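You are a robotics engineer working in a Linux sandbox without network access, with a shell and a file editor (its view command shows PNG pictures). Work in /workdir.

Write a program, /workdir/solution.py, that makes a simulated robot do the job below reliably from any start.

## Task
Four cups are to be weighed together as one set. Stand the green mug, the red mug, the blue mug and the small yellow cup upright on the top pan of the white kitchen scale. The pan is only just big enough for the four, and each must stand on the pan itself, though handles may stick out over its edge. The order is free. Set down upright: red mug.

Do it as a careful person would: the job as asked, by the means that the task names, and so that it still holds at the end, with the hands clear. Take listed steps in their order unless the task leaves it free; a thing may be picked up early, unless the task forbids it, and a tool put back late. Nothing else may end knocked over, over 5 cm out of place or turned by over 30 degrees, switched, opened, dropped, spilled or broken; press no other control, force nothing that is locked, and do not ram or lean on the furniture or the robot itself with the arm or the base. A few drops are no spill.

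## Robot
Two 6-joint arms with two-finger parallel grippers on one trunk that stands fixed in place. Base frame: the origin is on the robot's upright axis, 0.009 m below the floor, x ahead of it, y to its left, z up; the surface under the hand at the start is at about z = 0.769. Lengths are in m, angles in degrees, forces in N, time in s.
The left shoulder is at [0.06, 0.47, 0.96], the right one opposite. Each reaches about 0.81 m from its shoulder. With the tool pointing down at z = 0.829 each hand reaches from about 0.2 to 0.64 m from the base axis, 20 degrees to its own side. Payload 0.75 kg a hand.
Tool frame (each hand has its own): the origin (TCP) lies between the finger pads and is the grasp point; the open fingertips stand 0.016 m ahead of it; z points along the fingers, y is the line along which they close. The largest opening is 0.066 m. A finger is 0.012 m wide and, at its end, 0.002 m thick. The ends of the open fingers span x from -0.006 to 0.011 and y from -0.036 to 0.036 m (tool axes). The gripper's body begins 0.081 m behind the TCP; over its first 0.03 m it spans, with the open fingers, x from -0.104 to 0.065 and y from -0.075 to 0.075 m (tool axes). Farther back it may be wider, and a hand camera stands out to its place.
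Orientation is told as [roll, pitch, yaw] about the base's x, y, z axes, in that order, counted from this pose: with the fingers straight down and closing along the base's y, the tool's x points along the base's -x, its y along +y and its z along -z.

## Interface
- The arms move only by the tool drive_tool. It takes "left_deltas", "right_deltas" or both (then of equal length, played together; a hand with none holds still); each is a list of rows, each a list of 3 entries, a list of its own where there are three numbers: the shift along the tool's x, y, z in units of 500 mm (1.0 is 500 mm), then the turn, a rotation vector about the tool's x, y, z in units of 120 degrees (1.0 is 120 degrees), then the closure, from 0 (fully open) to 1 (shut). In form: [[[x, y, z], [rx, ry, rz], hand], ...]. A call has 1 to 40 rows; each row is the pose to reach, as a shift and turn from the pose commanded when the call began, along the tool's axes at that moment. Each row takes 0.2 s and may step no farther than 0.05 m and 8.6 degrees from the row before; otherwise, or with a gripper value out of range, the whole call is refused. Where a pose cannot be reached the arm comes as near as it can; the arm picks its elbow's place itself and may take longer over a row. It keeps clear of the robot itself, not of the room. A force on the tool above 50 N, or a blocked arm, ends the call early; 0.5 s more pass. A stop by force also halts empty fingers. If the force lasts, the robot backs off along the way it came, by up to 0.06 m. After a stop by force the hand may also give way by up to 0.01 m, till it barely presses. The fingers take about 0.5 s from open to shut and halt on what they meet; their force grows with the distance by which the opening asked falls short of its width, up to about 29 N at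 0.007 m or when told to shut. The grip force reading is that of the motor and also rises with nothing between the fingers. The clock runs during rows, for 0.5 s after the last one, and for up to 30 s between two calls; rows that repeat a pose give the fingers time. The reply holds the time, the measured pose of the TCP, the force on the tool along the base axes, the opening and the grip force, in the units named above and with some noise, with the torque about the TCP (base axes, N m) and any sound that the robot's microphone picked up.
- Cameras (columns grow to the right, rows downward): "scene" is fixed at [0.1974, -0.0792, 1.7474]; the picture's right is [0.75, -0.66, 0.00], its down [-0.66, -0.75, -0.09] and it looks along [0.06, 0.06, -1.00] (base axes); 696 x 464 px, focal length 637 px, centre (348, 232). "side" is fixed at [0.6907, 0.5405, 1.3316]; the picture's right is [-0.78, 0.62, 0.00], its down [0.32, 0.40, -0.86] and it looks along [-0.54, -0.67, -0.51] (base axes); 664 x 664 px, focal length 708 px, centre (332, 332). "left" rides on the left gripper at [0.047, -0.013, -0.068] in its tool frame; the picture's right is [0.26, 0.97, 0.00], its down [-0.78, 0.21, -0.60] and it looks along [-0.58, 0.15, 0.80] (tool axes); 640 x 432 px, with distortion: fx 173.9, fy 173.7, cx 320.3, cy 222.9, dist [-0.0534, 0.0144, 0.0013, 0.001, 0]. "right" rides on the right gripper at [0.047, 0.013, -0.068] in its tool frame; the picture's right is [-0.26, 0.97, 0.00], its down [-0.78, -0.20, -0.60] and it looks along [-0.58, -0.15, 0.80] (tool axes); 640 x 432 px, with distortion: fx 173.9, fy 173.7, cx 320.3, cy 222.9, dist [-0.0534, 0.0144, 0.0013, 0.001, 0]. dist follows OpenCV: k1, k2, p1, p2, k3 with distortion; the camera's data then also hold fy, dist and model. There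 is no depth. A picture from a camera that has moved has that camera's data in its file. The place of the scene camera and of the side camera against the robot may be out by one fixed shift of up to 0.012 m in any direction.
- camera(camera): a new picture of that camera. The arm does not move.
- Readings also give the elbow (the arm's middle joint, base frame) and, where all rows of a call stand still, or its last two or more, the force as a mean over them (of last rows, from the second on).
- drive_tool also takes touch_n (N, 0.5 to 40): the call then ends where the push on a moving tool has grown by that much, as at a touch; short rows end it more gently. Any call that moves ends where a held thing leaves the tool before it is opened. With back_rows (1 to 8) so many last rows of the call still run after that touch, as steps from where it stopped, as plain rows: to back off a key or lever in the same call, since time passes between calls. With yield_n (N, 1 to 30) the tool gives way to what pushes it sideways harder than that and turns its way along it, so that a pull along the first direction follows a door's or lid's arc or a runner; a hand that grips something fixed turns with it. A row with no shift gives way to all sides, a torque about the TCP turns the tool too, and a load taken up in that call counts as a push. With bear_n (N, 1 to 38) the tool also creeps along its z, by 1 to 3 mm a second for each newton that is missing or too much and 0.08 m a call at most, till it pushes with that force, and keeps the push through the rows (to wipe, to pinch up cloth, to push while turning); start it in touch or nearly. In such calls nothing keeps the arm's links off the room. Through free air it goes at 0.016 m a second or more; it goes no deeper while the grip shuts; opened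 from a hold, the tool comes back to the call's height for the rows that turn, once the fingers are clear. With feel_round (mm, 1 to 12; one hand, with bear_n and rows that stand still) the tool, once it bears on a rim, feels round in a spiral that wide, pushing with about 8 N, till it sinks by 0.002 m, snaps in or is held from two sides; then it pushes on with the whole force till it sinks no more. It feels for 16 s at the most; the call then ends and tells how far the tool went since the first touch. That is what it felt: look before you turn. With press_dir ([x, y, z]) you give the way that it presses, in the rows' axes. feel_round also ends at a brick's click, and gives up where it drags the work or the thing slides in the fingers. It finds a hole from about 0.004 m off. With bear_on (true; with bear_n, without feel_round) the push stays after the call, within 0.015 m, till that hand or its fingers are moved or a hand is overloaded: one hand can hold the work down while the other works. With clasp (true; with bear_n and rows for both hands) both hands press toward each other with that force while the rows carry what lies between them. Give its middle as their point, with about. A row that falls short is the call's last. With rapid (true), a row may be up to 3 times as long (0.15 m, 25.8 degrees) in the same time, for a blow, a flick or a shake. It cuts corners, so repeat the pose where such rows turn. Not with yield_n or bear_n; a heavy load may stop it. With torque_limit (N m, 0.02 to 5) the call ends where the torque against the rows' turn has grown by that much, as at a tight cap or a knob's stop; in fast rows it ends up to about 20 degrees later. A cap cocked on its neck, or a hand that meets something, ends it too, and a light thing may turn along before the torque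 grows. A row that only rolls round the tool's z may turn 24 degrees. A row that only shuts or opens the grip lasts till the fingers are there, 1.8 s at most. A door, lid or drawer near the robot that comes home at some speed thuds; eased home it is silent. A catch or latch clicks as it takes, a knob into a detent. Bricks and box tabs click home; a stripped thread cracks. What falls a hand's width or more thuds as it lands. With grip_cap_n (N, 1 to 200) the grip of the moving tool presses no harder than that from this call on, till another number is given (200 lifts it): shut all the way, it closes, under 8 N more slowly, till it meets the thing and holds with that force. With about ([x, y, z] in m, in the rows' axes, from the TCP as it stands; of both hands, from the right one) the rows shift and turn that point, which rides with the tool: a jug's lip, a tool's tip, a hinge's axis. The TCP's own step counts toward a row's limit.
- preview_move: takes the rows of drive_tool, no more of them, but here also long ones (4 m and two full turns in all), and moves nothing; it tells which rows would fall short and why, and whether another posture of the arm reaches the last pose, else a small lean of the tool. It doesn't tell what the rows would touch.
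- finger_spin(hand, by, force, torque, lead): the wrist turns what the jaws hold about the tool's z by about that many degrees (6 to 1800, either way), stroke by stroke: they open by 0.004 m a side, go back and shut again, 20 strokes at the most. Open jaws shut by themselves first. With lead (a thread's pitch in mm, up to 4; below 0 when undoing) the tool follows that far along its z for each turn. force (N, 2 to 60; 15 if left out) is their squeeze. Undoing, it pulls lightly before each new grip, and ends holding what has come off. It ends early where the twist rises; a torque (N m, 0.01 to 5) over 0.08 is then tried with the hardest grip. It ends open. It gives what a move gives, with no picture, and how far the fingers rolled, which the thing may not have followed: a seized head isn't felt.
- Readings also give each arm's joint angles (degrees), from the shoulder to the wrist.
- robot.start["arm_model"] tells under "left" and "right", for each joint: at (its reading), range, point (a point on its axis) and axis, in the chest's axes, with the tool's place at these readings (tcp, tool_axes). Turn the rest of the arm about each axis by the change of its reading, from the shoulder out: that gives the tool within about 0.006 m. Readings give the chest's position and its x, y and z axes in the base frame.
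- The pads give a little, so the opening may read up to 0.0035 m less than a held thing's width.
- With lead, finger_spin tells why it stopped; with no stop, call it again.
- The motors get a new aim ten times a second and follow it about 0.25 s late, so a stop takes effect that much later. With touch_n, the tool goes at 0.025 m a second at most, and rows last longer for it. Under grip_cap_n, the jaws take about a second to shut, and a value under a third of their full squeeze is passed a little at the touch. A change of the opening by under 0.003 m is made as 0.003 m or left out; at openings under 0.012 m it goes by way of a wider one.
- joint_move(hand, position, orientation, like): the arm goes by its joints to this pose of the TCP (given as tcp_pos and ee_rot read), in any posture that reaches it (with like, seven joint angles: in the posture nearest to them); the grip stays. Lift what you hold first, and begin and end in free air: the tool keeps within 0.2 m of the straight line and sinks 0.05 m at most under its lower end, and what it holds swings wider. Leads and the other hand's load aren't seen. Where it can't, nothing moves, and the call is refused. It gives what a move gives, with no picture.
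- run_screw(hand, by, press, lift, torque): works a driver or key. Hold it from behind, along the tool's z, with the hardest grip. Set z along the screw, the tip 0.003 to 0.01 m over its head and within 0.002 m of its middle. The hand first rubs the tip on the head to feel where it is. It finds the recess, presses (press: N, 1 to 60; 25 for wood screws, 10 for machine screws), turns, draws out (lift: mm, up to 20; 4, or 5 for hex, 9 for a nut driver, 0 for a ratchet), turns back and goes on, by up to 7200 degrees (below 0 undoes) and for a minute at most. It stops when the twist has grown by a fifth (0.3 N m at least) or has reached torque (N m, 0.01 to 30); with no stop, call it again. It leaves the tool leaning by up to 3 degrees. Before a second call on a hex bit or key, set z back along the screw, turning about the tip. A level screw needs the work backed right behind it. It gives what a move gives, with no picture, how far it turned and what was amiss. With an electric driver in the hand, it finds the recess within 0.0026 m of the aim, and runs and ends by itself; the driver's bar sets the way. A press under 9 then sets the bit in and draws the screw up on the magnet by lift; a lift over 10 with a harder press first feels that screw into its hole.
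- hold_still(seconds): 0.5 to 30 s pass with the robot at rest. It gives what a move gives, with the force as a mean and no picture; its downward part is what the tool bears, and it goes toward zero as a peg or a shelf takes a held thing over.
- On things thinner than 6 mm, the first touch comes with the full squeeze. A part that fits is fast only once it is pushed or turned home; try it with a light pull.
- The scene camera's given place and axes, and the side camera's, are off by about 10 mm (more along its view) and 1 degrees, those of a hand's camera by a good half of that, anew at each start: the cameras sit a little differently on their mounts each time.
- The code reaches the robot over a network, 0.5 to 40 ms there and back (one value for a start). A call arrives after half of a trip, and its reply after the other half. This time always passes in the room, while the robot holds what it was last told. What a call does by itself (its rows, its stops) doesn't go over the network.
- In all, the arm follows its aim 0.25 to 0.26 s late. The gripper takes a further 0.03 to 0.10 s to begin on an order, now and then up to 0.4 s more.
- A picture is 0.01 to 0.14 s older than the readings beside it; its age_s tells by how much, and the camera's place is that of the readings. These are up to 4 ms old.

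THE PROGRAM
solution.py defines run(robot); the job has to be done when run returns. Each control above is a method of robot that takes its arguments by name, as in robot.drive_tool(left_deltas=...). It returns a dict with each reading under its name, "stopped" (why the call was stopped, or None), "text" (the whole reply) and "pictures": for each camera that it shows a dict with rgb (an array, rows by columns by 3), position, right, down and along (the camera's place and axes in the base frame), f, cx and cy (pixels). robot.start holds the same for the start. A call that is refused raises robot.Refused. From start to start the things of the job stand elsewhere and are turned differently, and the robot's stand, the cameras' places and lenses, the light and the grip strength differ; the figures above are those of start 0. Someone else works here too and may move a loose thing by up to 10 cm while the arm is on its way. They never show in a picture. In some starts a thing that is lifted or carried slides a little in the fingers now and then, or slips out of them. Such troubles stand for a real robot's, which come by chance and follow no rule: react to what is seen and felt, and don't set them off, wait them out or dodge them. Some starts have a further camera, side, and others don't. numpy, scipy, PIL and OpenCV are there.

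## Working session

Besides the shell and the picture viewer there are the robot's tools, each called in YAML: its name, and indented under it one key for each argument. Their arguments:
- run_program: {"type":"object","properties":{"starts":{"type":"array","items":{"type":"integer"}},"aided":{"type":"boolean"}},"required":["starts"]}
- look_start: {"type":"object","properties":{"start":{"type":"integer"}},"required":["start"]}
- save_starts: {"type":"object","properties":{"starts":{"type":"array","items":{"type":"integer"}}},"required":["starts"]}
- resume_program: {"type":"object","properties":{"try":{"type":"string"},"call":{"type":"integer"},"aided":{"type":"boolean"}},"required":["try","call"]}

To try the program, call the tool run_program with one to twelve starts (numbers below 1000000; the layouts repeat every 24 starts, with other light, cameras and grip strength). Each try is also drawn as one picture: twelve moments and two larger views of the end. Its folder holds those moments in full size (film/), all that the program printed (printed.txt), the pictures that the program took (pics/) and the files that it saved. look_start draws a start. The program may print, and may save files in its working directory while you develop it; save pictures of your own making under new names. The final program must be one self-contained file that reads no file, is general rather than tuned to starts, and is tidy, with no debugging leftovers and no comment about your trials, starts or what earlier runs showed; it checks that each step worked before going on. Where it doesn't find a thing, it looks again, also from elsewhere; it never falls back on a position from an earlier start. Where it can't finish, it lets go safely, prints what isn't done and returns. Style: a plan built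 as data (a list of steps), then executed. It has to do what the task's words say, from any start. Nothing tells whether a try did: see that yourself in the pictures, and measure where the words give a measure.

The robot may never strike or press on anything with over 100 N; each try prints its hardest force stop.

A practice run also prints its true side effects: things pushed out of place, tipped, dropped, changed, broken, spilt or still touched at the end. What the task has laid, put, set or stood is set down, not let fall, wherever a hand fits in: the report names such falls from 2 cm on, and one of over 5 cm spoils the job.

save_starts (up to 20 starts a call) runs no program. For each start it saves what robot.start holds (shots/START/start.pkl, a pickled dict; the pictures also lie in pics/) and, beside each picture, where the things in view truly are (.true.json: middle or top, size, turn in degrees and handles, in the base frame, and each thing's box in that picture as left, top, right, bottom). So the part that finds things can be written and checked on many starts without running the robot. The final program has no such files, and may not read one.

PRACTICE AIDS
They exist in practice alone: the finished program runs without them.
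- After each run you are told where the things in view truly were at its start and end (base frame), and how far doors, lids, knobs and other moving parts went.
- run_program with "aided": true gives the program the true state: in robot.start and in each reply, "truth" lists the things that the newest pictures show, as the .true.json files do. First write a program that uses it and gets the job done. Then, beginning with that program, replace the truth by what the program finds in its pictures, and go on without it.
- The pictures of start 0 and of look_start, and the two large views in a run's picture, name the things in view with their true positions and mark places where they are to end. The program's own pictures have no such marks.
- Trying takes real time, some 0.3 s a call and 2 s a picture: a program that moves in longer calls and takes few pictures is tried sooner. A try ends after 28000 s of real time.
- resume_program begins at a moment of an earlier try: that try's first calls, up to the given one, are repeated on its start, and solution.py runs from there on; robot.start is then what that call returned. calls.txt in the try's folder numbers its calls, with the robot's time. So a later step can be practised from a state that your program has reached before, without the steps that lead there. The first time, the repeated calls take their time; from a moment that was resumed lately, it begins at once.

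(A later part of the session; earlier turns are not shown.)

```bash
cd /workdir && sed -n 800,1200p solution.py
```

```text
            score *= min(1, colours[name] / 0.6) * (colours[name] == max(colours.values()))
            yaw = handles[name][0]
        finds.append((score, [*base[:2], yaw]))
    return max(finds)


def find_slab(world, view, name):
    """The best place for the scale or the mat, as score and [x, y, yaw]."""
    kind, top, half, corner, gap = (("white", PLATE_TOP, PLATE_HALF, PLATE_CORNER, 0.007) if name == "scale"
                                    else ("mat", MAT_TOP, MAT_HALF, MAT_CORNER, 0.014))
    plan = Overhead(world, view, kind, world["table"][0] + top, 0.003)
    places = plan.places[::3, ::3]
    points, normals = rounded_rectangle(half, corner, half[0] / 2.5)
    finds = []
    for yaw in np.arange(0, np.pi, 3 * DEG):
        turn, scores = rot_z(yaw)[:2], 0
        for point, normal in zip(points, normals):
            inside, outside = (places + turn @ (point + side * gap * normal) for side in (-1, 1))
            scores = scores + plan.drop(inside, outside) / len(points)
            if name == "mat":
                scores = scores - (plan.level(outside) > 0.5) / len(points)
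        peak = np.unravel_index(np.argmax(scores), scores.shape)
        finds.append((scores[peak], [*places[peak], yaw]))
    return max(finds)


def face_scale(world, view):
    """Turns the scale's frame so that the tare button lies where it belongs. False if the button doesn't show."""
    rings = np.array([radius * spokes(around(12)) for radius in (0.004, 0.007, 0.015)]) + PLATE_TOP * UP
    contrasts = []
    for side in (1, -1):
        points = rings + np.append(side * TARE_BUTTON, 0)
        level = view.sample(view.maps["dark"], view.pixels(apply(inverse(world.eye(view)) @ world.pose("scale"), points)))
        contrasts.append(level[:2].mean() - np.percentile(level[2], 75))
    if contrasts[1] > contrasts[0]:
        world["scale"][2] += np.pi
    return max(contrasts) > 0.15


def search(world, view, name):
    """Looks for a thing all over the view; a good find becomes the belief, with room to be refined."""
    if name in CUPS:
        score, place = find_cup(world, view, name, 0.0)
        if world.ground_at(place[:2]) == PLATE_TOP:
            score, place = find_cup(world, view, name, PLATE_TOP)
    else:
        score, place = find_slab(world, view, name)
    if score < SURE_FIND[name]:
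        return False
    if name in CUPS:
        world.ground[name] = world.ground_at(place[:2])
    elif name in world.found:
        place[2] = world[name][2] + wrap(2 * (place[2] - world[name][2])) / 2
    world.reset(name, place, [0.015, 0.015, 3 * DEG])
    world.found.add(name)
    return True


def best_fit(world, view, names, guesses):
    """Fits these things to the view from one first guess after the other, till the fit is good. Gives their support."""
    before, fits = world.save(), []
    for guess in guesses:
        world.restore(before)
        support = world.refine(view, names, guess)
        fits.append((sum(part.matched for part in support.values()), world.save(), support))
        if all(part.share > 0.75 for name, part in support.items() if name != "mat" and part.expected > 30):
            break
    _, belief, support = max(fits, key=lambda fit: fit[0])
    world.restore(belief)
    return support


def likely_guesses(world, count=3):
    """The belief itself, and pairs of steps away from it that its doubt allows."""
    variances, axes = np.linalg.eigh(world.spread)
    steps = np.random.default_rng(0).standard_normal((count, len(variances))) @ (axes * np.sqrt(np.abs(variances))) @ axes.T
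    return [0, *steps, *-steps]


def find_mount(world, view):
    """Finds how a hand's camera sits on its mount, by the open fingers in its picture."""
    along_view = np.eye(len(world.state))[SPAN[view.camera + " mount"]][2]
    best_fit(world, view, set(), np.outer([0, -0.007, 0.007, -0.014, 0.014, -0.021, 0.021], along_view))


def proves(support, name):
    count, share = PROOF[name]
    return name in support and support[name].matched >= count and support[name].share >= share


def recover_sight(world, view, name):
    """Tries to find a thing again, first near its place and then anywhere. Leaves the belief if that fails."""
    before, known = world.save(), name in world.found
    if known:
        world.loosen(name, NUDGE_DOUBT)
        if proves(best_fit(world, view, {name}, likely_guesses(world)), name):
            return True
        world.restore(before)
    if search(world, view, name) and proves(best_fit(world, view, {name}, likely_guesses(world, 1)), name):
        if name != "scale" or known or face_scale(world, view):
            world.handle_unseen |= {name} & MUGS
            return True
    world.restore(before)
    return False


def fit_held_cup(world, view, names):
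    """Fits these things and the held cup, which has either kept its place in the fingers or slid."""
    cup, before = world.hold.cup, world.save()
    support = best_fit(world, view, names | {cup}, likely_guesses(world))
    kept = support.get(cup, Support())
    if kept.share < 0.85:
        belief = world.save()
        world.restore(before)
        world.loosen("held", SLIDE_DOUBT)
        down = np.zeros(len(world.state))
        down[SPAN["held"]][:3] = -UP @ world.tool(view.camera)[:3, :3]
        trial = best_fit(world, view, names | {cup}, [0.01 * down, 0.02 * down, *likely_guesses(world, 2)])
        if trial.get(cup, Support()).share > (1 + kept.share) / 2 and trial[cup].confirms:
            return trial
        world.restore(belief)
    return support


def fit_things(world, view, names):
    if world.hold and world.hold.hand == view.camera:
        return fit_held_cup(world, view, names)
    return best_fit(world, view, names, likely_guesses(world))


def turn_handle(world, view, name):
    """Turns a mug so that its handle lies where it shows. One that has never shown is taken to be on the far side."""
    yaw, clarity = find_handle(world, view, name, world.pose(name)[:3, 3])
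    if clarity > CLEAR_HANDLE:
        world[name][2] = yaw
        world.handle_unseen.discard(name)
    elif name in world.handle_unseen:
        x, y = world[name][:2] - world.eye(view)[:2, 3]
        world[name][2] = np.arctan2(y, x)


def take_in(world, view):
    """Updates the belief by a picture, searching for what is not where believed. Gives the things that it confirms."""
    world.let_time_pass()
    before = world.save()
    loose = [name for name in THINGS if not world.holds(name) and (name != "mat" or view.camera not in HANDS)]
    names = {name for name in world.found if not world.holds(name)}
    support = fit_things(world, view, names)
    suspects = [name for name in loose if name not in names or support.get(name, Support()).contradicts]
    if names & set(suspects):
        world.restore(before)
        support = fit_things(world, view, names - set(suspects))
    confirmed = {name for name in THINGS if support.get(name, Support()).confirms}
    confirmed |= {name for name in suspects if recover_sight(world, view, name)}
    for name in confirmed & MUGS & set(loose):
        turn_handle(world, view, name)
    world.missing = set(suspects) - confirmed
    return confirmed

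# ----------------------------------------------------------------------------------------------
# Driving an arm. Its joints stick, so each is aimed past its goal by as much as it will trail.
# ----------------------------------------------------------------------------------------------

ROW_SHIFT, ROW_TURN, ROWS_PER_CALL = 0.045, 8 * DEG, 40
QUICK, CAREFUL, GENTLE = (0.035, 7 * DEG), (0.016, 5 * DEG), (0.004, 1.5 * DEG)     # shift and turn per row
MOST_MISS = (0.03, 5 * DEG)     # shift and turn by which an arm that is not blocked may miss its goal
LEAST_TRAVEL = 0.03 * DEG
LEAST_BEND = 8 * DEG
FINGER_CLEARANCE = 0.008


def trailing(hand, joints, loaded):
    """How far each joint comes to rest from its aim: after turning up (first row), and after turning down."""
    pose = tool_pose(hand, joints)
    reach = np.linalg.norm((pose[:3, 3] - HAND_LENGTH * pose[:3, 2] - SHOULDER[hand])[:2])
    sag = 1.0 * reach * loaded
    return DEG * np.array([[-0.15, -0.6 + 1.8 * reach + sag, 0.05, -0.17, -0.2, -0.17],
                           [0.15, 5.3 * reach + sag, 0.77, 0.17, 0.2, 0.17]])


def rows_needed(a, b, pace):
    step = inverse(a) @ b
    return max(np.linalg.norm(step[:3, 3]) / pace[0], np.linalg.norm(vector_of(step[:3, :3])) / pace[1])


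def eased(count):
    """Shares of a way that start and end slowly."""
    return 0.5 - 0.5 * np.cos(np.pi * np.arange(1, count + 1) / count)


def paced(poses, pace):
    """Poses along a way through these, one for each row at this pace."""
    rows = np.cumsum([0] + [rows_needed(a, b, pace) for a, b in zip(poses, poses[1:])])
    marks = np.interp(rows[-1] * eased(2 + int(1.3 * rows[-1])), rows, range(len(rows)))
    return [blend(poses[int(mark)], poses[int(np.ceil(mark))], mark % 1) for mark in marks]


class Arm:
    def __init__(self, robot, world, hand):
        self.robot, self.world, self.hand = robot, world, hand
        self.reply = robot.start
        self.aim, self.aim_known = self.joints, False
        self.closure = 0.0
        self.trims = {loaded: np.zeros((2, 6)) for loaded in (False, True)}     # learnt additions to the trailing

    @property
    def joints(self):
        return self.world.read_joints[self.hand]

    @property
    def pose(self):
        return self.world.tool(self.hand)

    @property
    def opening(self):
        return self.reply[self.hand + "_opening"]

    @property
    def loaded(self):
        hold = self.world.hold
        return hold is not None and hold.hand == self.hand and CUPS[hold.cup].is_mug

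    def trailing(self, joints):
        return trailing(self.hand, joints, self.loaded) + self.trims[self.loaded]

    def take_reply(self, reply):
        self.reply = reply
        self.world.arm_moved(self.hand, joints_for(self.hand, read_pose(reply, self.hand)))
        why = reply["stopped"] or next((key for key in reply if "out of reach" in key), None)
        if why:
            self.aim, self.aim_known = self.joints - self.trailing(self.joints).mean(0), False
            if "now the measured one" in why:
                self.aim = self.joints
            if "left the tool" in why and self.world.hold:
                self.world.let_go(0.015)
            raise Trouble(f"the {self.hand} arm stopped: {why}")

    def send(self, aims, **options):
        """Drives through these joint aims, with rows put in where a step would be too long."""
        rows, last = [], self.aim
        for aim in aims:
            parts = 1 + int(rows_needed(tool_pose(self.hand, last), tool_pose(self.hand, aim), (ROW_SHIFT, ROW_TURN)))
            rows += list(np.linspace(last, aim, parts + 1)[1:])
            last = aim
        for first in range(0, len(rows), ROWS_PER_CALL):
            batch, back = rows[first:first + ROWS_PER_CALL], inverse(tool_pose(self.hand, self.aim))
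            steps = [back @ tool_pose(self.hand, aim) for aim in batch]
            deltas = [[(step[:3, 3] / 0.5).tolist(), (vector_of(step[:3, :3]) / (120 * DEG)).tolist(), self.closure]
                      for step in steps]
            self.aim = batch[-1]
            self.take_reply(self.robot.drive_tool(**{self.hand + "_deltas": deltas}, **options))

    def follow_joints(self, path, free=True):
        """Goes through these joint readings. In free air, what is missed at the end trims the next moves."""
        path = np.vstack([self.joints, path])
        moving = np.ptp(path, axis=0) > LEAST_TRAVEL
        falling = (np.diff(path, axis=0) < 0).astype(int)
        falling = np.vstack([falling[0], falling])
        aims = [np.where(moving, joints - self.trailing(joints)[way, range(6)], self.aim)
                for joints, way in zip(path, falling)]
        self.send(aims + aims[-1:])
        miss = self.joints - path[-1]
        if free:
            self.trims[self.loaded][falling[-1], range(6)] += moving * np.clip(0.25 * miss, -0.3 * DEG, 0.3 * DEG)
        if rows_needed(tool_pose(self.hand, self.joints), tool_pose(self.hand, path[-1]), MOST_MISS) > 1:
            self.aim, self.aim_known = self.joints - self.trailing(self.joints).mean(0), False
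            raise Trouble(f"the {self.hand} arm did not get where it was sent")

    def readings_for(self, poses):
        """The joint readings at which the tool truly has these poses."""
        return joints_for(self.hand, np.asarray(poses), LEAST_BEND) - self.world[self.hand + " joints"]

    def follow(self, poses, free=True):
        path = self.readings_for(poses)
        if np.abs(np.diff(np.vstack([self.joints, path]), axis=0)).max() > 60 * DEG:
            raise Trouble(f"the {self.hand} wrist cannot turn that far")
        self.follow_joints(path, free)

    def move(self, goal, pace, free=True):
        """Takes the tool straight to a true pose."""
        start = self.pose
        self.follow([blend(start, goal, share) for share in eased(2 + int(1.5 * rows_needed(start, goal, pace)))], free)

    def swing(self, joints):
        """Goes by the joints to other joint readings; both ends must be high over the table."""
        poses = [tool_pose(self.hand, q) for q in np.linspace(self.joints, joints, 9)]
        count = 2 + int(1.3 * sum(rows_needed(a, b, QUICK) for a, b in zip(poses, poses[1:])))
        self.follow_joints(self.joints + eased(count)[:, None] * (joints - self.joints))

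    def regain_aim(self):
        """In free air, makes sure of the pose that the rows count from."""
        if not self.aim_known:
            pose = tool_pose(self.hand, self.aim)
            rot = pose[:3, :3] @ FINGERS_DOWN
            angles = np.array([np.arctan2(rot[2, 1], rot[2, 2]), -np.arcsin(rot[2, 0]), np.arctan2(rot[1, 0], rot[0, 0])])
            self.take_reply(self.robot.joint_move(hand=self.hand, position=pose[:3, 3].tolist(),
                                                  orientation=(angles / DEG).tolist(),
                                                  like=list(self.reply[self.hand + "_joint angles"])))
            self.aim_known = True

    def set_opening(self, opening, force=200):
        self.closure = float(1 - opening / FULL_OPENING)
        self.send([self.aim] * 3, grip_cap_n=force)

    def ease_grip(self):
        """Opens the fingers only a little, so that a wall which clings to one of them is not dragged far."""
        self.set_opening(min(self.opening + 2 * FINGER_CLEARANCE, FULL_OPENING))
# ----------------------------------------------------------------------------------------------
# Planning: which cup goes to which corner of the pan, in which hand, by which grasp and way
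# ----------------------------------------------------------------------------------------------

CUP_GAP = 0.003                     # between two mugs on the pan
CORNERS = [PAN_MIDDLE + (MUG.top_radius + CUP_GAP / 2) * np.array(signs) for signs in ((1, 1), (1, -1), (-1, 1), (-1, -1))]
EDGE_TOLERANCE = 0.006              # so much nearer to the pan's edge a mug still stands wholly on it
GRASP_OPENING = 0.040
LEANS = np.array([-15, -5, 5, 10, 15, 20, 25, 30, 35]) * DEG     # of the hand, about the line along which it closes
CARRY_LEVEL = PLATE_TOP + 0.027     # of a carried cup's foot over the table: low, yet clear of the scale if it sags
HIGH_LEVEL = PLATE_TOP + MUG.height + 0.025
HANDLE_BOX = np.array([[0.037, -HANDLE_RADIUS, 0.018], [0.078, HANDLE_RADIUS, 0.090]])
LEAST_ROOM = -5 * DEG               # how far a joint may pass the limits that are planned with
HOPELESS = 1000.0                   # cost of what cannot be done


def hand_points(opening):
    """Points on the fingers, the camera and the front of the gripper's body."""
    fingers = [(np.interp(z, FINGER_Z, edge), side * (opening / 2 + out * np.interp(z, FINGER_Z, FINGER_THICK)), z)
               for z in (0.016, 0.0, -0.02, -0.04, -0.06) for edge in (FINGER_X_LOW, FINGER_X_HIGH)
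               for side in (-1, 1) for out in (0, 1)]
    camera = itertools.product((0.035, 0.065), (-0.03, 0, 0.03), (-0.064,))
    body = itertools.product(np.linspace(-0.104, 0.065, 6), np.linspace(-0.075, 0.075, 5), (-0.081,))
    return np.array([*fingers, *camera, *body])


def handle_points(shape):
    return (HANDLE + [HANDLE_RADIUS, 0, 0])[2:-2] if shape.is_mug else np.zeros((1, 3))


def cup_points(shape):
    rings = [shape.radius_at(z) * spokes(around(20)) + z * UP for z in np.array([0, 0.5, 1]) * shape.height]
    return np.vstack([*rings, handle_points(shape)])


def spread_out(poses, points):
    """The points in each of a stack of poses."""
    return np.einsum("...ij,nj->...ni", poses[..., :3, :3], points, optimize=True) + poses[..., None, :3, 3]


@dataclass
class Obstacle:
    shape: CupShape
    pose: np.ndarray
    has_handle: bool

    def gap(self, points):
        own = apply(inverse(self.pose), points)
        over = own[..., 2] - self.shape.height
        beside = np.hypot(own[..., 0], own[..., 1]) - self.shape.radius_at(np.minimum(own[..., 2], self.shape.height))
        gap = np.hypot(np.maximum(over, 0), np.maximum(beside, 0)) + np.minimum(np.maximum(over, beside), 0)
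        return np.minimum(gap, box_gap(HANDLE_BOX, own)) if self.has_handle else gap


def standing(world, cups):
    return [Obstacle(CUPS[cup], world.pose(cup), CUPS[cup].is_mug) for cup in cups]


def clearance(points, obstacles):
    """Least distance of each set of points from the obstacles and from the robot's own trunk."""
    return np.min([box_gap(TRUNK, points).min(-1)] + [obstacle.gap(points).min(-1) for obstacle in obstacles], 0)


def gap_cost(gap, wanted=0.018):
    return (np.maximum(wanted - gap, 0) / 0.008) ** 2 + HOPELESS * (gap < 0.001)


def reach_cost(room):
    return (np.maximum(14 * DEG - room, 0) / (8 * DEG)) ** 2 + HOPELESS * (room < 0)


def corner_pose(world, corner, yaw=0.0):
    """Pose of a cup in a corner of the pan; yaw counts from the direction away from the pan's middle."""
    x, y = CORNERS[corner] - PAN_MIDDLE
    return world.pose("scale") @ flat_frame(*CORNERS[corner], PLATE_TOP, np.arctan2(y, x) + yaw)


def off_plate(world, poses):
    """How far outside the edge of the scale's plate these poses lie; below zero they are over it."""
    return box_gap(np.array([-PLATE_HALF, PLATE_HALF]), (inverse(world.pose("scale")) @ poses)[..., :2, 3])


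def spacing(cup, other):
    """Distance between the axes of two cups that just touch."""
    height = min(CUPS[cup].height, CUPS[other].height)
    return CUPS[cup].radius_at(height) + CUPS[other].radius_at(height)


def in_corner(world, pose, corner):
    own = (inverse(world.pose("scale")) @ pose)[:2, 3]
    outward = (own - CORNERS[corner]) * np.sign(CORNERS[corner] - PAN_MIDDLE)
    return -0.015 < outward.min() and outward.max() < EDGE_TOLERANCE
```

```bash
cd /workdir && sed -n 1200,1500p solution.py
```

```text
def corners_taken(world):
    """The cups that stand on the pan and leave room for those still to come, with their corners."""
    on_pan = {cup: corner for cup in CUPS for corner in range(len(CORNERS))
              if {"scale", cup} <= world.found and not world.holds(cup) and in_corner(world, world.pose(cup), corner)}
    to_come = [(cup, corner_pose(world, corner)) for cup in CUPS for corner in range(len(CORNERS))
               if on_pan and cup not in on_pan and corner not in on_pan.values()]
    return {cup: corner for cup, corner in on_pan.items()
            if all(level_distance(pose, world.pose(cup)) > spacing(cup, other) - 0.001 for other, pose in to_come)}


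def rim_grasp(shape, azimuth, side, lean):
    """Tool pose in a cup's frame that pinches the wall under the rim. Leaning pads bed a little askew on a mug's curve."""
    outward = spokes(np.array(azimuth))
    z = -(np.cos(shape.taper) * UP + np.sin(shape.taper) * outward)
    y = side * (np.cos(shape.taper) * outward - np.sin(shape.taper) * UP)
    level = shape.height - shape.grip_depth
    askew = side * shape.is_mug * np.array([0.02 + 0.3 * lean ** 2, 0, 0.22 * lean])
    return frame(np.array([np.cross(y, z), y, z]).T @ rot_y(-lean) @ rot_of(-askew),
                 (shape.radius_at(level) - shape.wall / 2) * outward + level * UP)


@dataclass
class Transfer:
    """How one cup gets to its corner."""
    cup: str
    corner: int
    hand: str
    grasp: np.ndarray       # the tool's pose in the cup's frame
    yaw: float              # of the cup in its corner
    source: np.ndarray      # the cup's pose when this was planned
    cost: float


def repeat_cost(tools, failed):
    """Cost of each of these tool poses for being like a grasp that has gone wrong more than once."""
    alike = sum(np.linalg.norm((tools - transfer.source @ transfer.grasp)[:, :3, :3], axis=(1, 2)) < 1 for transfer in failed)
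    return 4 * np.maximum(alike - 1, 0)


def view_cost(shape, eyes):
    """Cost of these places of a hand's camera, in the held cup's frame, for a poor view of its wall."""
    out = np.hypot(eyes[:, 0], eyes[:, 1]) - shape.radius_at(shape.height / 2)
    slant = np.arctan2(out, eyes[:, 2] - shape.height / 2) - shape.taper
    cost = (np.maximum(25 * DEG - slant, 0) / (4 * DEG)) ** 2
    if shape.is_mug:
        cost += (np.maximum(70 * DEG - np.abs(np.arctan2(eyes[:, 1], eyes[:, 0])), 0) / (30 * DEG)) ** 2
    return cost


def best_transfers(world, cup, corners, taken, failed):
    """For each of the free corners, listed in the order in which they get filled, the cheapest transfer there."""
    shape, source = CUPS[cup], world.pose(cup)
    choices = np.array(list(itertools.product(around(24), (-1, 1), LEANS)))
    grasps = np.array([rim_grasp(shape, *choice) for choice in choices])
    yaws = np.arange(-90, 91, 15) * DEG if shape.is_mug else around(24)
    fingers = hand_points(GRASP_OPENING)
    later = {corner: Obstacle(MUG, corner_pose(world, corner), False) for corner in corners}
    others = standing(world, [other for other in CUPS if other != cup])
    around_source = others + [mug for mug in later.values() if len(corners) > 1 and mug.gap(source[:3, 3]) > 0.04]
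    pick_cost = ((choices[:, 2] - shape.best_lean) / (20 * DEG)) ** 2
    pick_cost += gap_cost(clearance(spread_out(source @ grasps, fingers), around_source))
    pick_cost += repeat_cost(source @ grasps, [transfer for transfer in failed if transfer.cup == cup])
    if shape.is_mug:    # heavy enough to swivel between pads that lean far
        pick_cost += (np.maximum(choices[:, 2] - shape.best_lean, 0) / (6 * DEG)) ** 2
        pick_cost += gap_cost(box_gap(HANDLE_BOX, spread_out(grasps, hand_points(0.01))).min(-1), 0.014)
    transfers = {}
    for rank, corner in enumerate(corners):
        targets = np.array([corner_pose(world, corner, yaw) for yaw in yaws])
        tools = targets[:, None] @ grasps
        cost = pick_cost + gap_cost(clearance(spread_out(tools, fingers),
                                              standing(world, taken) + [later[earlier] for earlier in corners[:rank]]))
        if shape.is_mug:
            neighbours = standing(world, taken) + [mug for other, mug in later.items() if other != corner]
            handle_gap = clearance(spread_out(targets, handle_points(shape)), neighbours) - HANDLE_RADIUS
            cost += (gap_cost(handle_gap) + (yaws / (50 * DEG)) ** 2)[:, None]
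        options = []
        for hand in HANDS:
            ends = [[joints_for(hand, raised(poses, dz)) for dz in (0, 0.07)] for poses in (source @ grasps, tools)]
            total = cost + sum(reach_cost(np.minimum(joint_room(low), joint_room(high))) for low, high in ends)
            total += view_cost(shape, (grasps @ world.mount(hand))[:, :3, 3])
            total += ((ends[0][0] - ends[1][0])[..., 5] / (150 * DEG)) ** 2
            i, j = np.unravel_index(np.argmin(total), total.shape)
            options.append(Transfer(cup, corner, hand, grasps[j], yaws[i], source, total[i, j]))
        transfers[corner] = min(options, key=lambda option: option.cost)
    return transfers


def find_way(load, hand, grasp, goal, obstacles):
    """Level poses that lead a gripped cup to the goal (None if the arm has no way), and whether they keep clear."""
    start, points = load.pose, np.vstack([cup_points(load.shape), apply(grasp, hand_points(0.005))])
    a, b, s = start[:3, 3], goal[:3, 3], np.linspace(0, 1, 31)[:, None]
    lead_outs = [a + (b - a) / 3, *(a + 0.09 * spokes(around(8)))]
    lead_ins = [b + (a - b) / 3, *(b + 0.08 * spokes(around(12))), *(b + 0.16 * spokes(around(12)))]
    curves = np.array([(1 - s) ** 3 * a + 3 * s * (1 - s) * ((1 - s) * first + s * second) + s ** 3 * b
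                       for first in lead_outs for second in lead_ins])
    curves[..., 2] = b[2]
    length = np.linalg.norm(np.diff(curves, axis=1), axis=2).sum(1)
    from_ends = np.minimum(*(np.linalg.norm((curves - end)[..., :2], axis=2) for end in (a, b)))
    beyond = np.linalg.norm(curves[..., :2], axis=2).max(1) - max(np.linalg.norm(a[:2]), np.linalg.norm(b[:2]))
    shortest, ways = wrap(yaw_of(goal) - yaw_of(start)), [(np.inf, None, False)]
    for turn, (begin, end) in itertools.product((shortest, shortest - 2 * np.pi * np.sign(shortest)),
                                                ((0, 0.85), (0, 0.4), (0.4, 0.85))):
        yaws = yaw_of(start) + turn * np.clip((s[:, 0] - begin) / (end - begin), 0, 1)
        poses = np.tile(np.array([flat_frame(0, 0, 0, yaw) for yaw in yaws]), (len(curves), 1, 1, 1))
        poses[..., :3, 3] = curves
        joints = joints_for(hand, poses @ grasp)
        room = joint_room(joints).min(1) - min(LEAST_ROOM, joint_room(joints[0, 0]) - DEG)
        fit = np.flatnonzero((room > 0) & (np.abs(np.diff(joints, axis=1)).max((1, 2)) < 60 * DEG))
        if len(fit):
            gaps = clearance(spread_out(poses[fit], points), obstacles)
            lack = np.maximum(np.minimum(0.002 + 0.5 * from_ends[fit], 0.025) - gaps, 0).max(1)
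            cost = 5 * length[fit] + (lack / 0.005) ** 2 + 100 * np.maximum(beyond[fit], 0) + reach_cost(room[fit])
            best = np.argmin(cost)
            ways.append((cost[best] + 0.1 * abs(turn) / (end - begin), poses[fit[best]], lack[best] < 0.013))
    return min(ways, key=lambda way: way[0])[1:]


def crowding(world, transfers):
    """Cost of an order of transfers: how long their straight ways are and how near they pass other cups."""
    places, cost = {cup: world.pose(cup)[:2, 3] for cup in CUPS}, 0.0
    for transfer in transfers:
        start, end = places.pop(transfer.cup), corner_pose(world, transfer.corner)[:2, 3]
        gaps = np.linalg.norm(np.linspace(start, end, 15)[:, None] - list(places.values()), axis=2)
        gaps -= [spacing(transfer.cup, other) for other in places]
        cost += 4 * np.linalg.norm(end - start) + 60 * max(0, -gaps.min()) + HOPELESS * (gaps[-1].min() < -0.003)
        places[transfer.cup] = end
    return cost


def go_low(world, transfers):
    """Whether each cup in turn can be carried to its corner without being lifted over another."""
    cups = dict(zip(CUPS, standing(world, CUPS)))
    for transfer in transfers:
        load, goal = cups.pop(transfer.cup), corner_pose(world, transfer.corner, transfer.yaw)
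        if not find_way(load, transfer.hand, transfer.grasp, raised(goal, CARRY_LEVEL - PLATE_TOP), cups.values())[1]:
            return False
        cups[transfer.cup] = replace(load, pose=goal)
    return True


def filling_orders(world, cups, corners):
    """Orders in which to fill these corners: those far from the robot first; or, where two of the cups crowd
    one corner, first those that a single cup already stands in."""
    poses = {corner: corner_pose(world, corner) for corner in corners}
    crowd = {corner: sum(level_distance(pose, world.pose(cup)) < 2 * MUG.top_radius for cup in cups)
             for corner, pose in poses.items()}
    far_first = sorted(corners, key=lambda corner: -np.linalg.norm(poses[corner][:2, 3]))
    yield far_first
    if any(count > 1 for count in crowd.values()):
        yield sorted(far_first, key=lambda corner: crowd[corner] or np.inf)


def choose_transfers(world, failed):
    """The best set of transfers that fills the free corners."""
    taken, sets = corners_taken(world), []
    cups = [cup for cup in CUPS if cup not in taken]
    for corners in filling_orders(world, cups, set(range(len(CORNERS))) - set(taken.values())):
        options = {cup: best_transfers(world, cup, corners, taken, failed) for cup in cups}
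        sets += [[options[cup][corner] for cup, corner in zip(order, corners)] for order in itertools.permutations(cups)]
    costs = [sum(transfer.cost for transfer in transfers) + crowding(world, transfers) for transfers in sets]
    good = [sets[k] for k in np.argsort(costs)[:4] if costs[k] < min(costs) + 6]
    return next((transfers for transfers in good if go_low(world, transfers)), good[0])

# ----------------------------------------------------------------------------------------------
# The job
# ----------------------------------------------------------------------------------------------

ACTIONS = ("approach", "grip", "lift", "carry", "set_down", "release", "check")
MOST_PLANS, MOST_LEGS = 14, 4
CLEAR_LEVEL = 0.175         # of the grasp point over the table, where a hand is clear of all cups
STAND_OFF = 0.03            # how far from its corner a carried cup halts for a look
EMPTY_OPENING = 0.0012      # shut fingers read less than this with nothing between them


@dataclass
class Step:
    action: str
    transfer: Transfer


def make_plan(world, failed):
    """The steps that bring the cups which are not yet on the pan there."""
    return [Step(action, transfer) for transfer in choose_transfers(world, failed) for action in ACTIONS]


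def mismatch(a, b, height, weight_of_z=1.0):
    """How far apart two poses put the ends of an upright of this height."""
    ends = [0 * UP, height * UP]
    return np.linalg.norm((apply(a, ends) - apply(b, ends)) * (1, 1, weight_of_z), axis=1).max()


def bearing(hand, point):
    x, y = np.asarray(point)[:2] - SHOULDER[hand][:2]
    return np.arctan2(y, x)


def nearest_hand(point):
    return min(HANDS, key=lambda hand: np.linalg.norm(point - SHOULDER[hand][:2]))


def facing_out(hand, azimuth, distance, height, lean=0.0):
    """Tool pose this far from the shoulder, with the fingers down and the camera looking away from it."""
    at = SHOULDER[hand] * (1, 1, 0) + distance * spokes(np.array(azimuth)) + height * UP
    return frame(rot_z(azimuth) @ FINGERS_DOWN @ rot_y(-lean), at)


class Job:
    def __init__(self, robot):
        self.robot, self.world = robot, World(robot.start)
        self.arms = {hand: Arm(robot, self.world, hand) for hand in HANDS}
        self.aligned = set()        # hands whose camera has seen the scale
        self.unseen = set()         # things that the latest survey did not find
        self.failed = []            # transfers that were broken off
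        for hand in HANDS:
            find_mount(self.world, View(hand, robot.start["pictures"][hand]))
        view = View("scene", robot.start["pictures"]["scene"])
        score, place = find_slab(self.world, view, "scale")
        camera = view.told_pose
        looked_at = camera[:3, 3] + camera[:3, 2] * (TABLE_HEIGHT - camera[2, 3]) / camera[2, 2]
        self.first_guess = np.array(place[:2] if score > SURE_FIND["scale"] else looked_at[:2])

    # Looking

    @property
    def middle(self):
        return self.world["scale"][:2] if "scale" in self.world.found else self.first_guess

    def look(self, camera):
        picture = self.robot.camera(camera=camera)["pictures"][camera]
        view = View(camera, picture, self.arms[camera].opening if camera in HANDS else FULL_OPENING)
        if camera in HANDS:
            self.world.arm_moved(camera, joints_for(camera, view.told_pose @ inverse(self.world.told_mount[camera])))
        confirmed = take_in(self.world, view)
        if camera in HANDS and "scale" in confirmed:
            self.aligned.add(camera)
        return confirmed

    def look_over(self, hand, point, turn=0.0):
        """Holds a hand's camera high over the table with this point in view, and looks."""
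        arm = self.arms[hand]
        distance = np.clip(np.linalg.norm(point - SHOULDER[hand][:2]) - 0.08, 0.27, 0.48)
        pose = facing_out(hand, bearing(hand, point), distance, self.world["table"][0] + 0.23, -12 * DEG)
        self.make_room_for(hand)
        arm.set_opening(FULL_OPENING)
        arm.swing(arm.readings_for(pose @ frame(rot_z(turn))))
        return self.look(hand)

    def search_over(self, point, turn=0.0):
        self.unseen -= self.look_over(nearest_hand(point), point, turn)

    def inspect(self, name):
        """Looks from several sides at where a thing is believed to be, till it shows, and its handle too."""
        for beyond, turn in ((0.1, 0), (0, 70 * DEG), (0, -70 * DEG)):
            if name in self.unseen | self.world.handle_unseen:
                point = self.world[name][:2]
                self.search_over(point + beyond * unit(point - SHOULDER[nearest_hand(point)][:2]), turn)

    def survey(self):
        """Makes sure of the scale and of every cup: from the scene camera, else from the hands' cameras."""
        for hand in HANDS:
            self.park(hand)
        self.unseen = {"scale", *CUPS} - self.look("scene")
        for name in sorted(self.unseen & self.world.found):
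            self.inspect(name)
        ahead = unit(self.middle)
        for along, across in ((-0.12, 0), (-0.15, 0.2), (-0.15, -0.2), (0.05, 0.25), (0.05, -0.25), (0.1, 0)):
            if self.unseen:
                self.search_over(self.middle + along * ahead + across * ahead[::-1] * (-1, 1))
        for name in sorted(self.world.handle_unseen):
            self.inspect(name)
        for hand in HANDS:
            self.park(hand)
        if self.unseen:
            raise Trouble("cannot see: " + ", ".join(sorted(self.unseen)))

    # Keeping the hands out of the way

    def rise(self, hand):
        """Lifts an empty hand, along the faces of its pads, until it is clear of the cups."""
        arm = self.arms[hand]
        lack, closing = self.world["table"][0] + CLEAR_LEVEL - arm.pose[2, 3], arm.pose[:3, 1]
        if lack > 0.01:
            arm.move(frame(at=lack * (UP - closing[2] * closing)) @ arm.pose, CAREFUL, free=False)
        arm.regain_aim()

    def park(self, hand):
        arm, outward = self.arms[hand], np.sign(SHOULDER[hand][1])
        azimuth = outward * np.clip(outward * bearing(hand, self.middle) + 80 * DEG, 0, 100 * DEG)
        joints = joints_for(hand, facing_out(hand, azimuth, 0.27, 1.1))
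        if np.abs(joints - arm.joints).max() > 8 * DEG:
            self.rise(hand)
            arm.swing(joints)

    def make_room_for(self, hand):
        self.park(HANDS[1 - HANDS.index(hand)])

    # Taking a cup

    def grasp_pose(self, transfer):
        """Where the tool has to be to grip the cup, which must still stand as the plan took it to."""
```

```bash
cd /workdir && sed -n 1500,1780p solution.py
```

```text
        """Where the tool has to be to grip the cup, which must still stand as the plan took it to."""
        pose, shape = self.world.pose(transfer.cup), CUPS[transfer.cup]
        turned = shape.is_mug and abs(wrap(yaw_of(pose) - yaw_of(transfer.source))) > 15 * DEG
        if turned or level_distance(pose, transfer.source) > 0.025:
            raise Trouble(f"the {transfer.cup} cup has been moved")
        return frame(transfer.source[:3, :3], pose[:3, 3]) @ transfer.grasp

    def see_cup(self, transfer):
        if transfer.cup not in self.look(transfer.hand):
            raise Trouble(f"the {transfer.hand} hand does not see the {transfer.cup} cup")

    def bring_hand(self, transfer, height, tolerance, pace):
        """Steers the open hand by its camera to this height over the grasp."""
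        arm = self.arms[transfer.hand]
        for _ in range(4):
            arm.move(raised(self.grasp_pose(transfer), height), pace)
            self.see_cup(transfer)
            off = mismatch(arm.pose, raised(self.grasp_pose(transfer), height), 0.016)
            if off < tolerance:
                return
        if off > 0.006:
            raise Trouble(f"the {transfer.hand} hand does not settle at the {transfer.cup} cup")

    def approach(self, transfer):
        hand, arm = transfer.hand, self.arms[transfer.hand]
        self.make_room_for(hand)
        if hand not in self.aligned and "scale" not in self.look_over(hand, self.middle):
            raise Trouble(f"the {hand} hand does not see the scale")
        pose = self.grasp_pose(transfer)
        arm.swing(arm.readings_for(raised(pose, self.world["table"][0] + CLEAR_LEVEL - pose[2, 3])))
        self.look(hand)
        arm.set_opening(GRASP_OPENING)
        self.bring_hand(transfer, CUPS[transfer.cup].grip_depth + FINGER_Z[-1] + 0.015, 0.005, CAREFUL)

    def grip(self, transfer):
        arm = self.arms[transfer.hand]
        self.bring_hand(transfer, 0.0, 0.002, CAREFUL)
        arm.set_opening(0.0, CUPS[transfer.cup].grip_force)
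        if arm.opening > CUPS[transfer.cup].wall + 0.008:
            raise Trouble(f"the fingers did not shut on the wall of the {transfer.cup} cup")
        self.world.take_hold(transfer.cup, transfer.hand)
        self.check_hold()

    # Holding a cup

    @property
    def held_pose(self):
        return self.world.pose(self.world.hold.cup)

    @property
    def grasp(self):
        """The tool's pose in the held cup's frame."""
        return inverse(self.held_pose) @ self.world.tool(self.world.hold.hand)

    @property
    def carrier(self):
        return self.arms[self.world.hold.hand]

    def check_hold(self):
        """Makes sure that the cup's wall is still between the fingers: by sight, else by their opening.
        Tells whether the cup was seen."""
        cup, hand = self.world.hold.cup, self.world.hold.hand
        seen = cup in self.look(hand) or cup in self.look(hand)
        x, y, z = self.grasp[:3, 3]
        in_place = z < CUPS[cup].height + FINGER_Z[-1] and abs(np.hypot(x, y) - CUPS[cup].radius_at(z)) < 0.012
        if not (seen and in_place) and self.carrier.opening < EMPTY_OPENING:
            self.world.let_go(0.015)
            raise Trouble(f"the {cup} cup is no longer in the hand")
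        return seen and in_place

    def move_cup(self, pose, pace):
        self.carrier.move(pose @ self.grasp, pace)
        return self.check_hold()

    def at_level(self, pose, level):
        """A cup's pose, set upright with its foot this far over the table."""
        return flat_frame(*pose[:2, 3], self.world["table"][0] + level, yaw_of(pose))

    def clear_of_others(self, pose):
        """A place for the held cup, shifted as far as the other cups need."""
        cup, pose = self.world.hold.cup, pose.copy()
        for other in 3 * [other for other in CUPS if other != cup]:
            away = (pose - self.world.pose(other))[:2, 3]
            pose[:2, 3] += unit(away) * max(0, spacing(cup, other) + 0.8 * CUP_GAP - np.linalg.norm(away))
        return pose

    def can_reach(self, pose):
        """Whether the arm can give the cup this pose, as it now sits in the fingers."""
        return joint_room(joints_for(self.world.hold.hand, pose @ self.grasp)) > LEAST_ROOM

    def spot(self, transfer):
        pose = self.clear_of_others(corner_pose(self.world, transfer.corner, transfer.yaw))
        if not in_corner(self.world, pose, transfer.corner):
            raise Trouble(f"the place for the {transfer.cup} cup is not free")
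        if not self.can_reach(pose):
            raise Trouble(f"the {transfer.cup} cup does not reach its place as it sits in the fingers")
        return pose

    def bring_cup(self, transfer, height, tolerance):
        """Steers the held cup by the hand's camera to this height over its spot."""
        for _ in range(5):
            if not self.move_cup(raised(self.spot(transfer), height), GENTLE):
                raise Trouble(f"the {transfer.cup} cup cannot be made out in the hand")
            if "scale" in self.world.missing:
                raise Trouble("the scale is not where it was")
            off = mismatch(self.held_pose, raised(self.spot(transfer), height), CUPS[transfer.cup].height, 0.5)
            if off < tolerance:
                return
        if off > EDGE_TOLERANCE:
            raise Trouble(f"the {transfer.cup} cup does not settle over its place")

    def insist_on_firm_hold(self):
        cup = self.world.hold.cup
        if self.grasp[2, 3] > CUPS[cup].height - CUPS[cup].grip_depth + 0.009:
            raise Trouble(f"the {cup} cup has slid in the fingers")

    def lift(self, transfer):
        if not self.move_cup(self.at_level(self.held_pose, CARRY_LEVEL), CAREFUL):
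            raise Trouble(f"the {transfer.cup} cup cannot be made out in the hand")
        self.insist_on_firm_hold()

    def next_leg(self, way):
        """The part of a way up to the next halt for a look: before the scale's edge, or before the end."""
        gone = np.cumsum(np.linalg.norm(np.diff(way[:, :3, 3], axis=0, prepend=way[:1, :3, 3]), axis=1))
        near_plate = off_plate(self.world, way) < MUG.top_radius + 0.008
        halts = gone > gone[-1] - STAND_OFF
        if (gone[~near_plate] > STAND_OFF).any() and not near_plate[0]:
            halts |= near_plate
        return way[:np.argmax(halts)]

    def way_to(self, goal):
        """The level and the way for the held cup; low, unless other cups bar the way."""
        hold = self.world.hold
        load, *obstacles = standing(self.world, sorted(CUPS, key=lambda cup: cup != hold.cup))
        for level in (CARRY_LEVEL, HIGH_LEVEL):
            way, clear = find_way(load, hold.hand, self.grasp, self.at_level(goal, level), obstacles)
            if clear:
                break
        if way is None:
            raise Trouble(f"the {hold.hand} arm cannot take the {hold.cup} cup to its place")
        return level, way

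    def go_one_leg(self, goal):
        """Carries the held cup toward a goal as far as the next halt. Gives the level that it went at."""
        level, way = self.way_to(goal)
        if abs(self.held_pose[2, 3] - way[0, 2, 3]) > 0.008:
            self.move_cup(way[0], CAREFUL)
        leg = self.next_leg(way)
        if len(leg) > 1:
            self.carrier.follow(paced([self.carrier.pose, *(leg @ self.grasp)], CAREFUL))
            self.check_hold()
        return level

    def is_near(self, goal):
        return level_distance(self.held_pose, goal) < 1.8 * STAND_OFF

    def carry(self, transfer):
        self.look("scene")
        for _ in range(MOST_LEGS):
            level = self.go_one_leg(self.spot(transfer))
            if self.is_near(self.spot(transfer)):
                for height in np.arange(level - PLATE_TOP - 0.008, 0.012, -0.03):
                    self.bring_cup(transfer, height, 0.004)
                return
            self.insist_on_firm_hold()
        raise Trouble(f"the {transfer.cup} cup does not get to its place")

    def foot_gap(self):
        """Height of the held cup's lowest point over what is under it."""
        pose = self.held_pose
        ground = self.world["table"][0] + self.world.ground_at(pose[:2, 3])
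        return pose[2, 3] - CUPS[self.world.hold.cup].base_radius * np.sin(tilt_of(pose)) - ground

    def touch_down(self):
        """Lowers the held cup until its foot bears."""
        for _ in range(4):
            before = self.foot_gap()
            self.carrier.move(raised(self.carrier.pose, -max(before, 0) - 0.002), GENTLE, free=False)
            self.check_hold()
            if self.foot_gap() < 0.0015 or before - 0.001 < self.foot_gap() < 0.004:
                return
        if self.foot_gap() > 0.012:
            raise Trouble(f"the {self.world.hold.cup} cup does not come down")

    def set_down(self, transfer):
        self.bring_cup(transfer, 0.008, 0.0018)
        self.touch_down()

    def release(self, transfer):
        self.carrier.ease_grip()
        self.world.let_go(0.003)
        self.look(transfer.hand)
        self.rise(transfer.hand)
        self.look(transfer.hand)

    def check(self, transfer):
        self.survey()
        if corners_taken(self.world).get(transfer.cup) != transfer.corner:
            raise Trouble(f"the {transfer.cup} cup does not stand in its corner")

    # The plan as a whole

    def execute(self, plan):
        for step in plan:
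            try:
                getattr(self, step.action)(step.transfer)
            except (Trouble, self.robot.Refused):
                self.failed.append(step.transfer)
                raise

    def can_rest_at(self, pose):
        """Whether the held cup would stand on even ground here, clear of the other cups and the tare button."""
        cup, outside = self.world.hold.cup, off_plate(self.world, pose)
        points = np.vstack([cup_points(CUPS[cup]), apply(self.grasp, hand_points(GRASP_OPENING))])
        button = self.world.pose("scale") @ flat_frame(*TARE_BUTTON, 0, 0)
        return ((outside > MUG.top_radius + 0.02 or outside < -0.03) and level_distance(pose, button) > 0.055
                and clearance(apply(pose, points), standing(self.world, set(CUPS) - {cup})) > 0)

    def resting_place(self):
        """Where to set the held cup down: where it is or close by, if it can stand there, else where it came from."""
        for shift in [0 * UP, *(distance * way for distance in (0.02, 0.04, 0.06) for way in spokes(around(12)))]:
            pose = frame(at=shift) @ self.held_pose
            pose = self.at_level(pose, self.world.ground_at(pose[:2, 3]))
            if self.can_reach(pose) and self.can_rest_at(pose):
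                return pose
        return self.clear_of_others(self.failed[-1].source)

    def put_aside(self):
        """Sets down a cup that is still held after trouble."""
        if self.world.hold:
            self.check_hold()
            goal = self.resting_place()
            if level_distance(goal, self.held_pose) > 0.005:
                for _ in range(MOST_LEGS):
                    level = self.go_one_leg(goal)
                    if self.is_near(goal):
                        break
                self.move_cup(self.at_level(goal, level), GENTLE)
            if self.foot_gap() > 0.012 or tilt_of(self.held_pose) > 2 * DEG:
                self.move_cup(raised(goal, 0.006), GENTLE)
            self.put_down_here()

    def put_down_here(self):
        if self.world.hold:
            self.touch_down()
            self.release(self.failed[-1])

    def clear_hands(self):
        for hand, arm in self.arms.items():
            if arm.closure == 1:
                arm.ease_grip()
            self.rise(hand)
            self.park(hand)

    def give_up(self):
        """Lets go as safely as it still can, and tells what is not done."""
        for measure in (self.put_aside, self.put_down_here, self.clear_hands):
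            try:
                measure()
            except (Trouble, self.robot.Refused) as trouble:
                print("While letting go:", trouble)
        undone = set(CUPS) - (set(corners_taken(self.world)) - self.unseen)
        print("Not done. Not seen standing on the pan:", ", ".join(sorted(undone or CUPS)))


def run(robot):
    job = Job(robot)
    for _ in range(MOST_PLANS):
        try:
            job.put_aside()
            job.clear_hands()
            job.survey()
            job.execute(make_plan(job.world, job.failed))
            if len(corners_taken(job.world)) == len(CUPS):
                print("All four cups stand on the pan.")
                return
        except (Trouble, robot.Refused) as trouble:
            print("Planning anew:", trouble)
    job.give_up()
```

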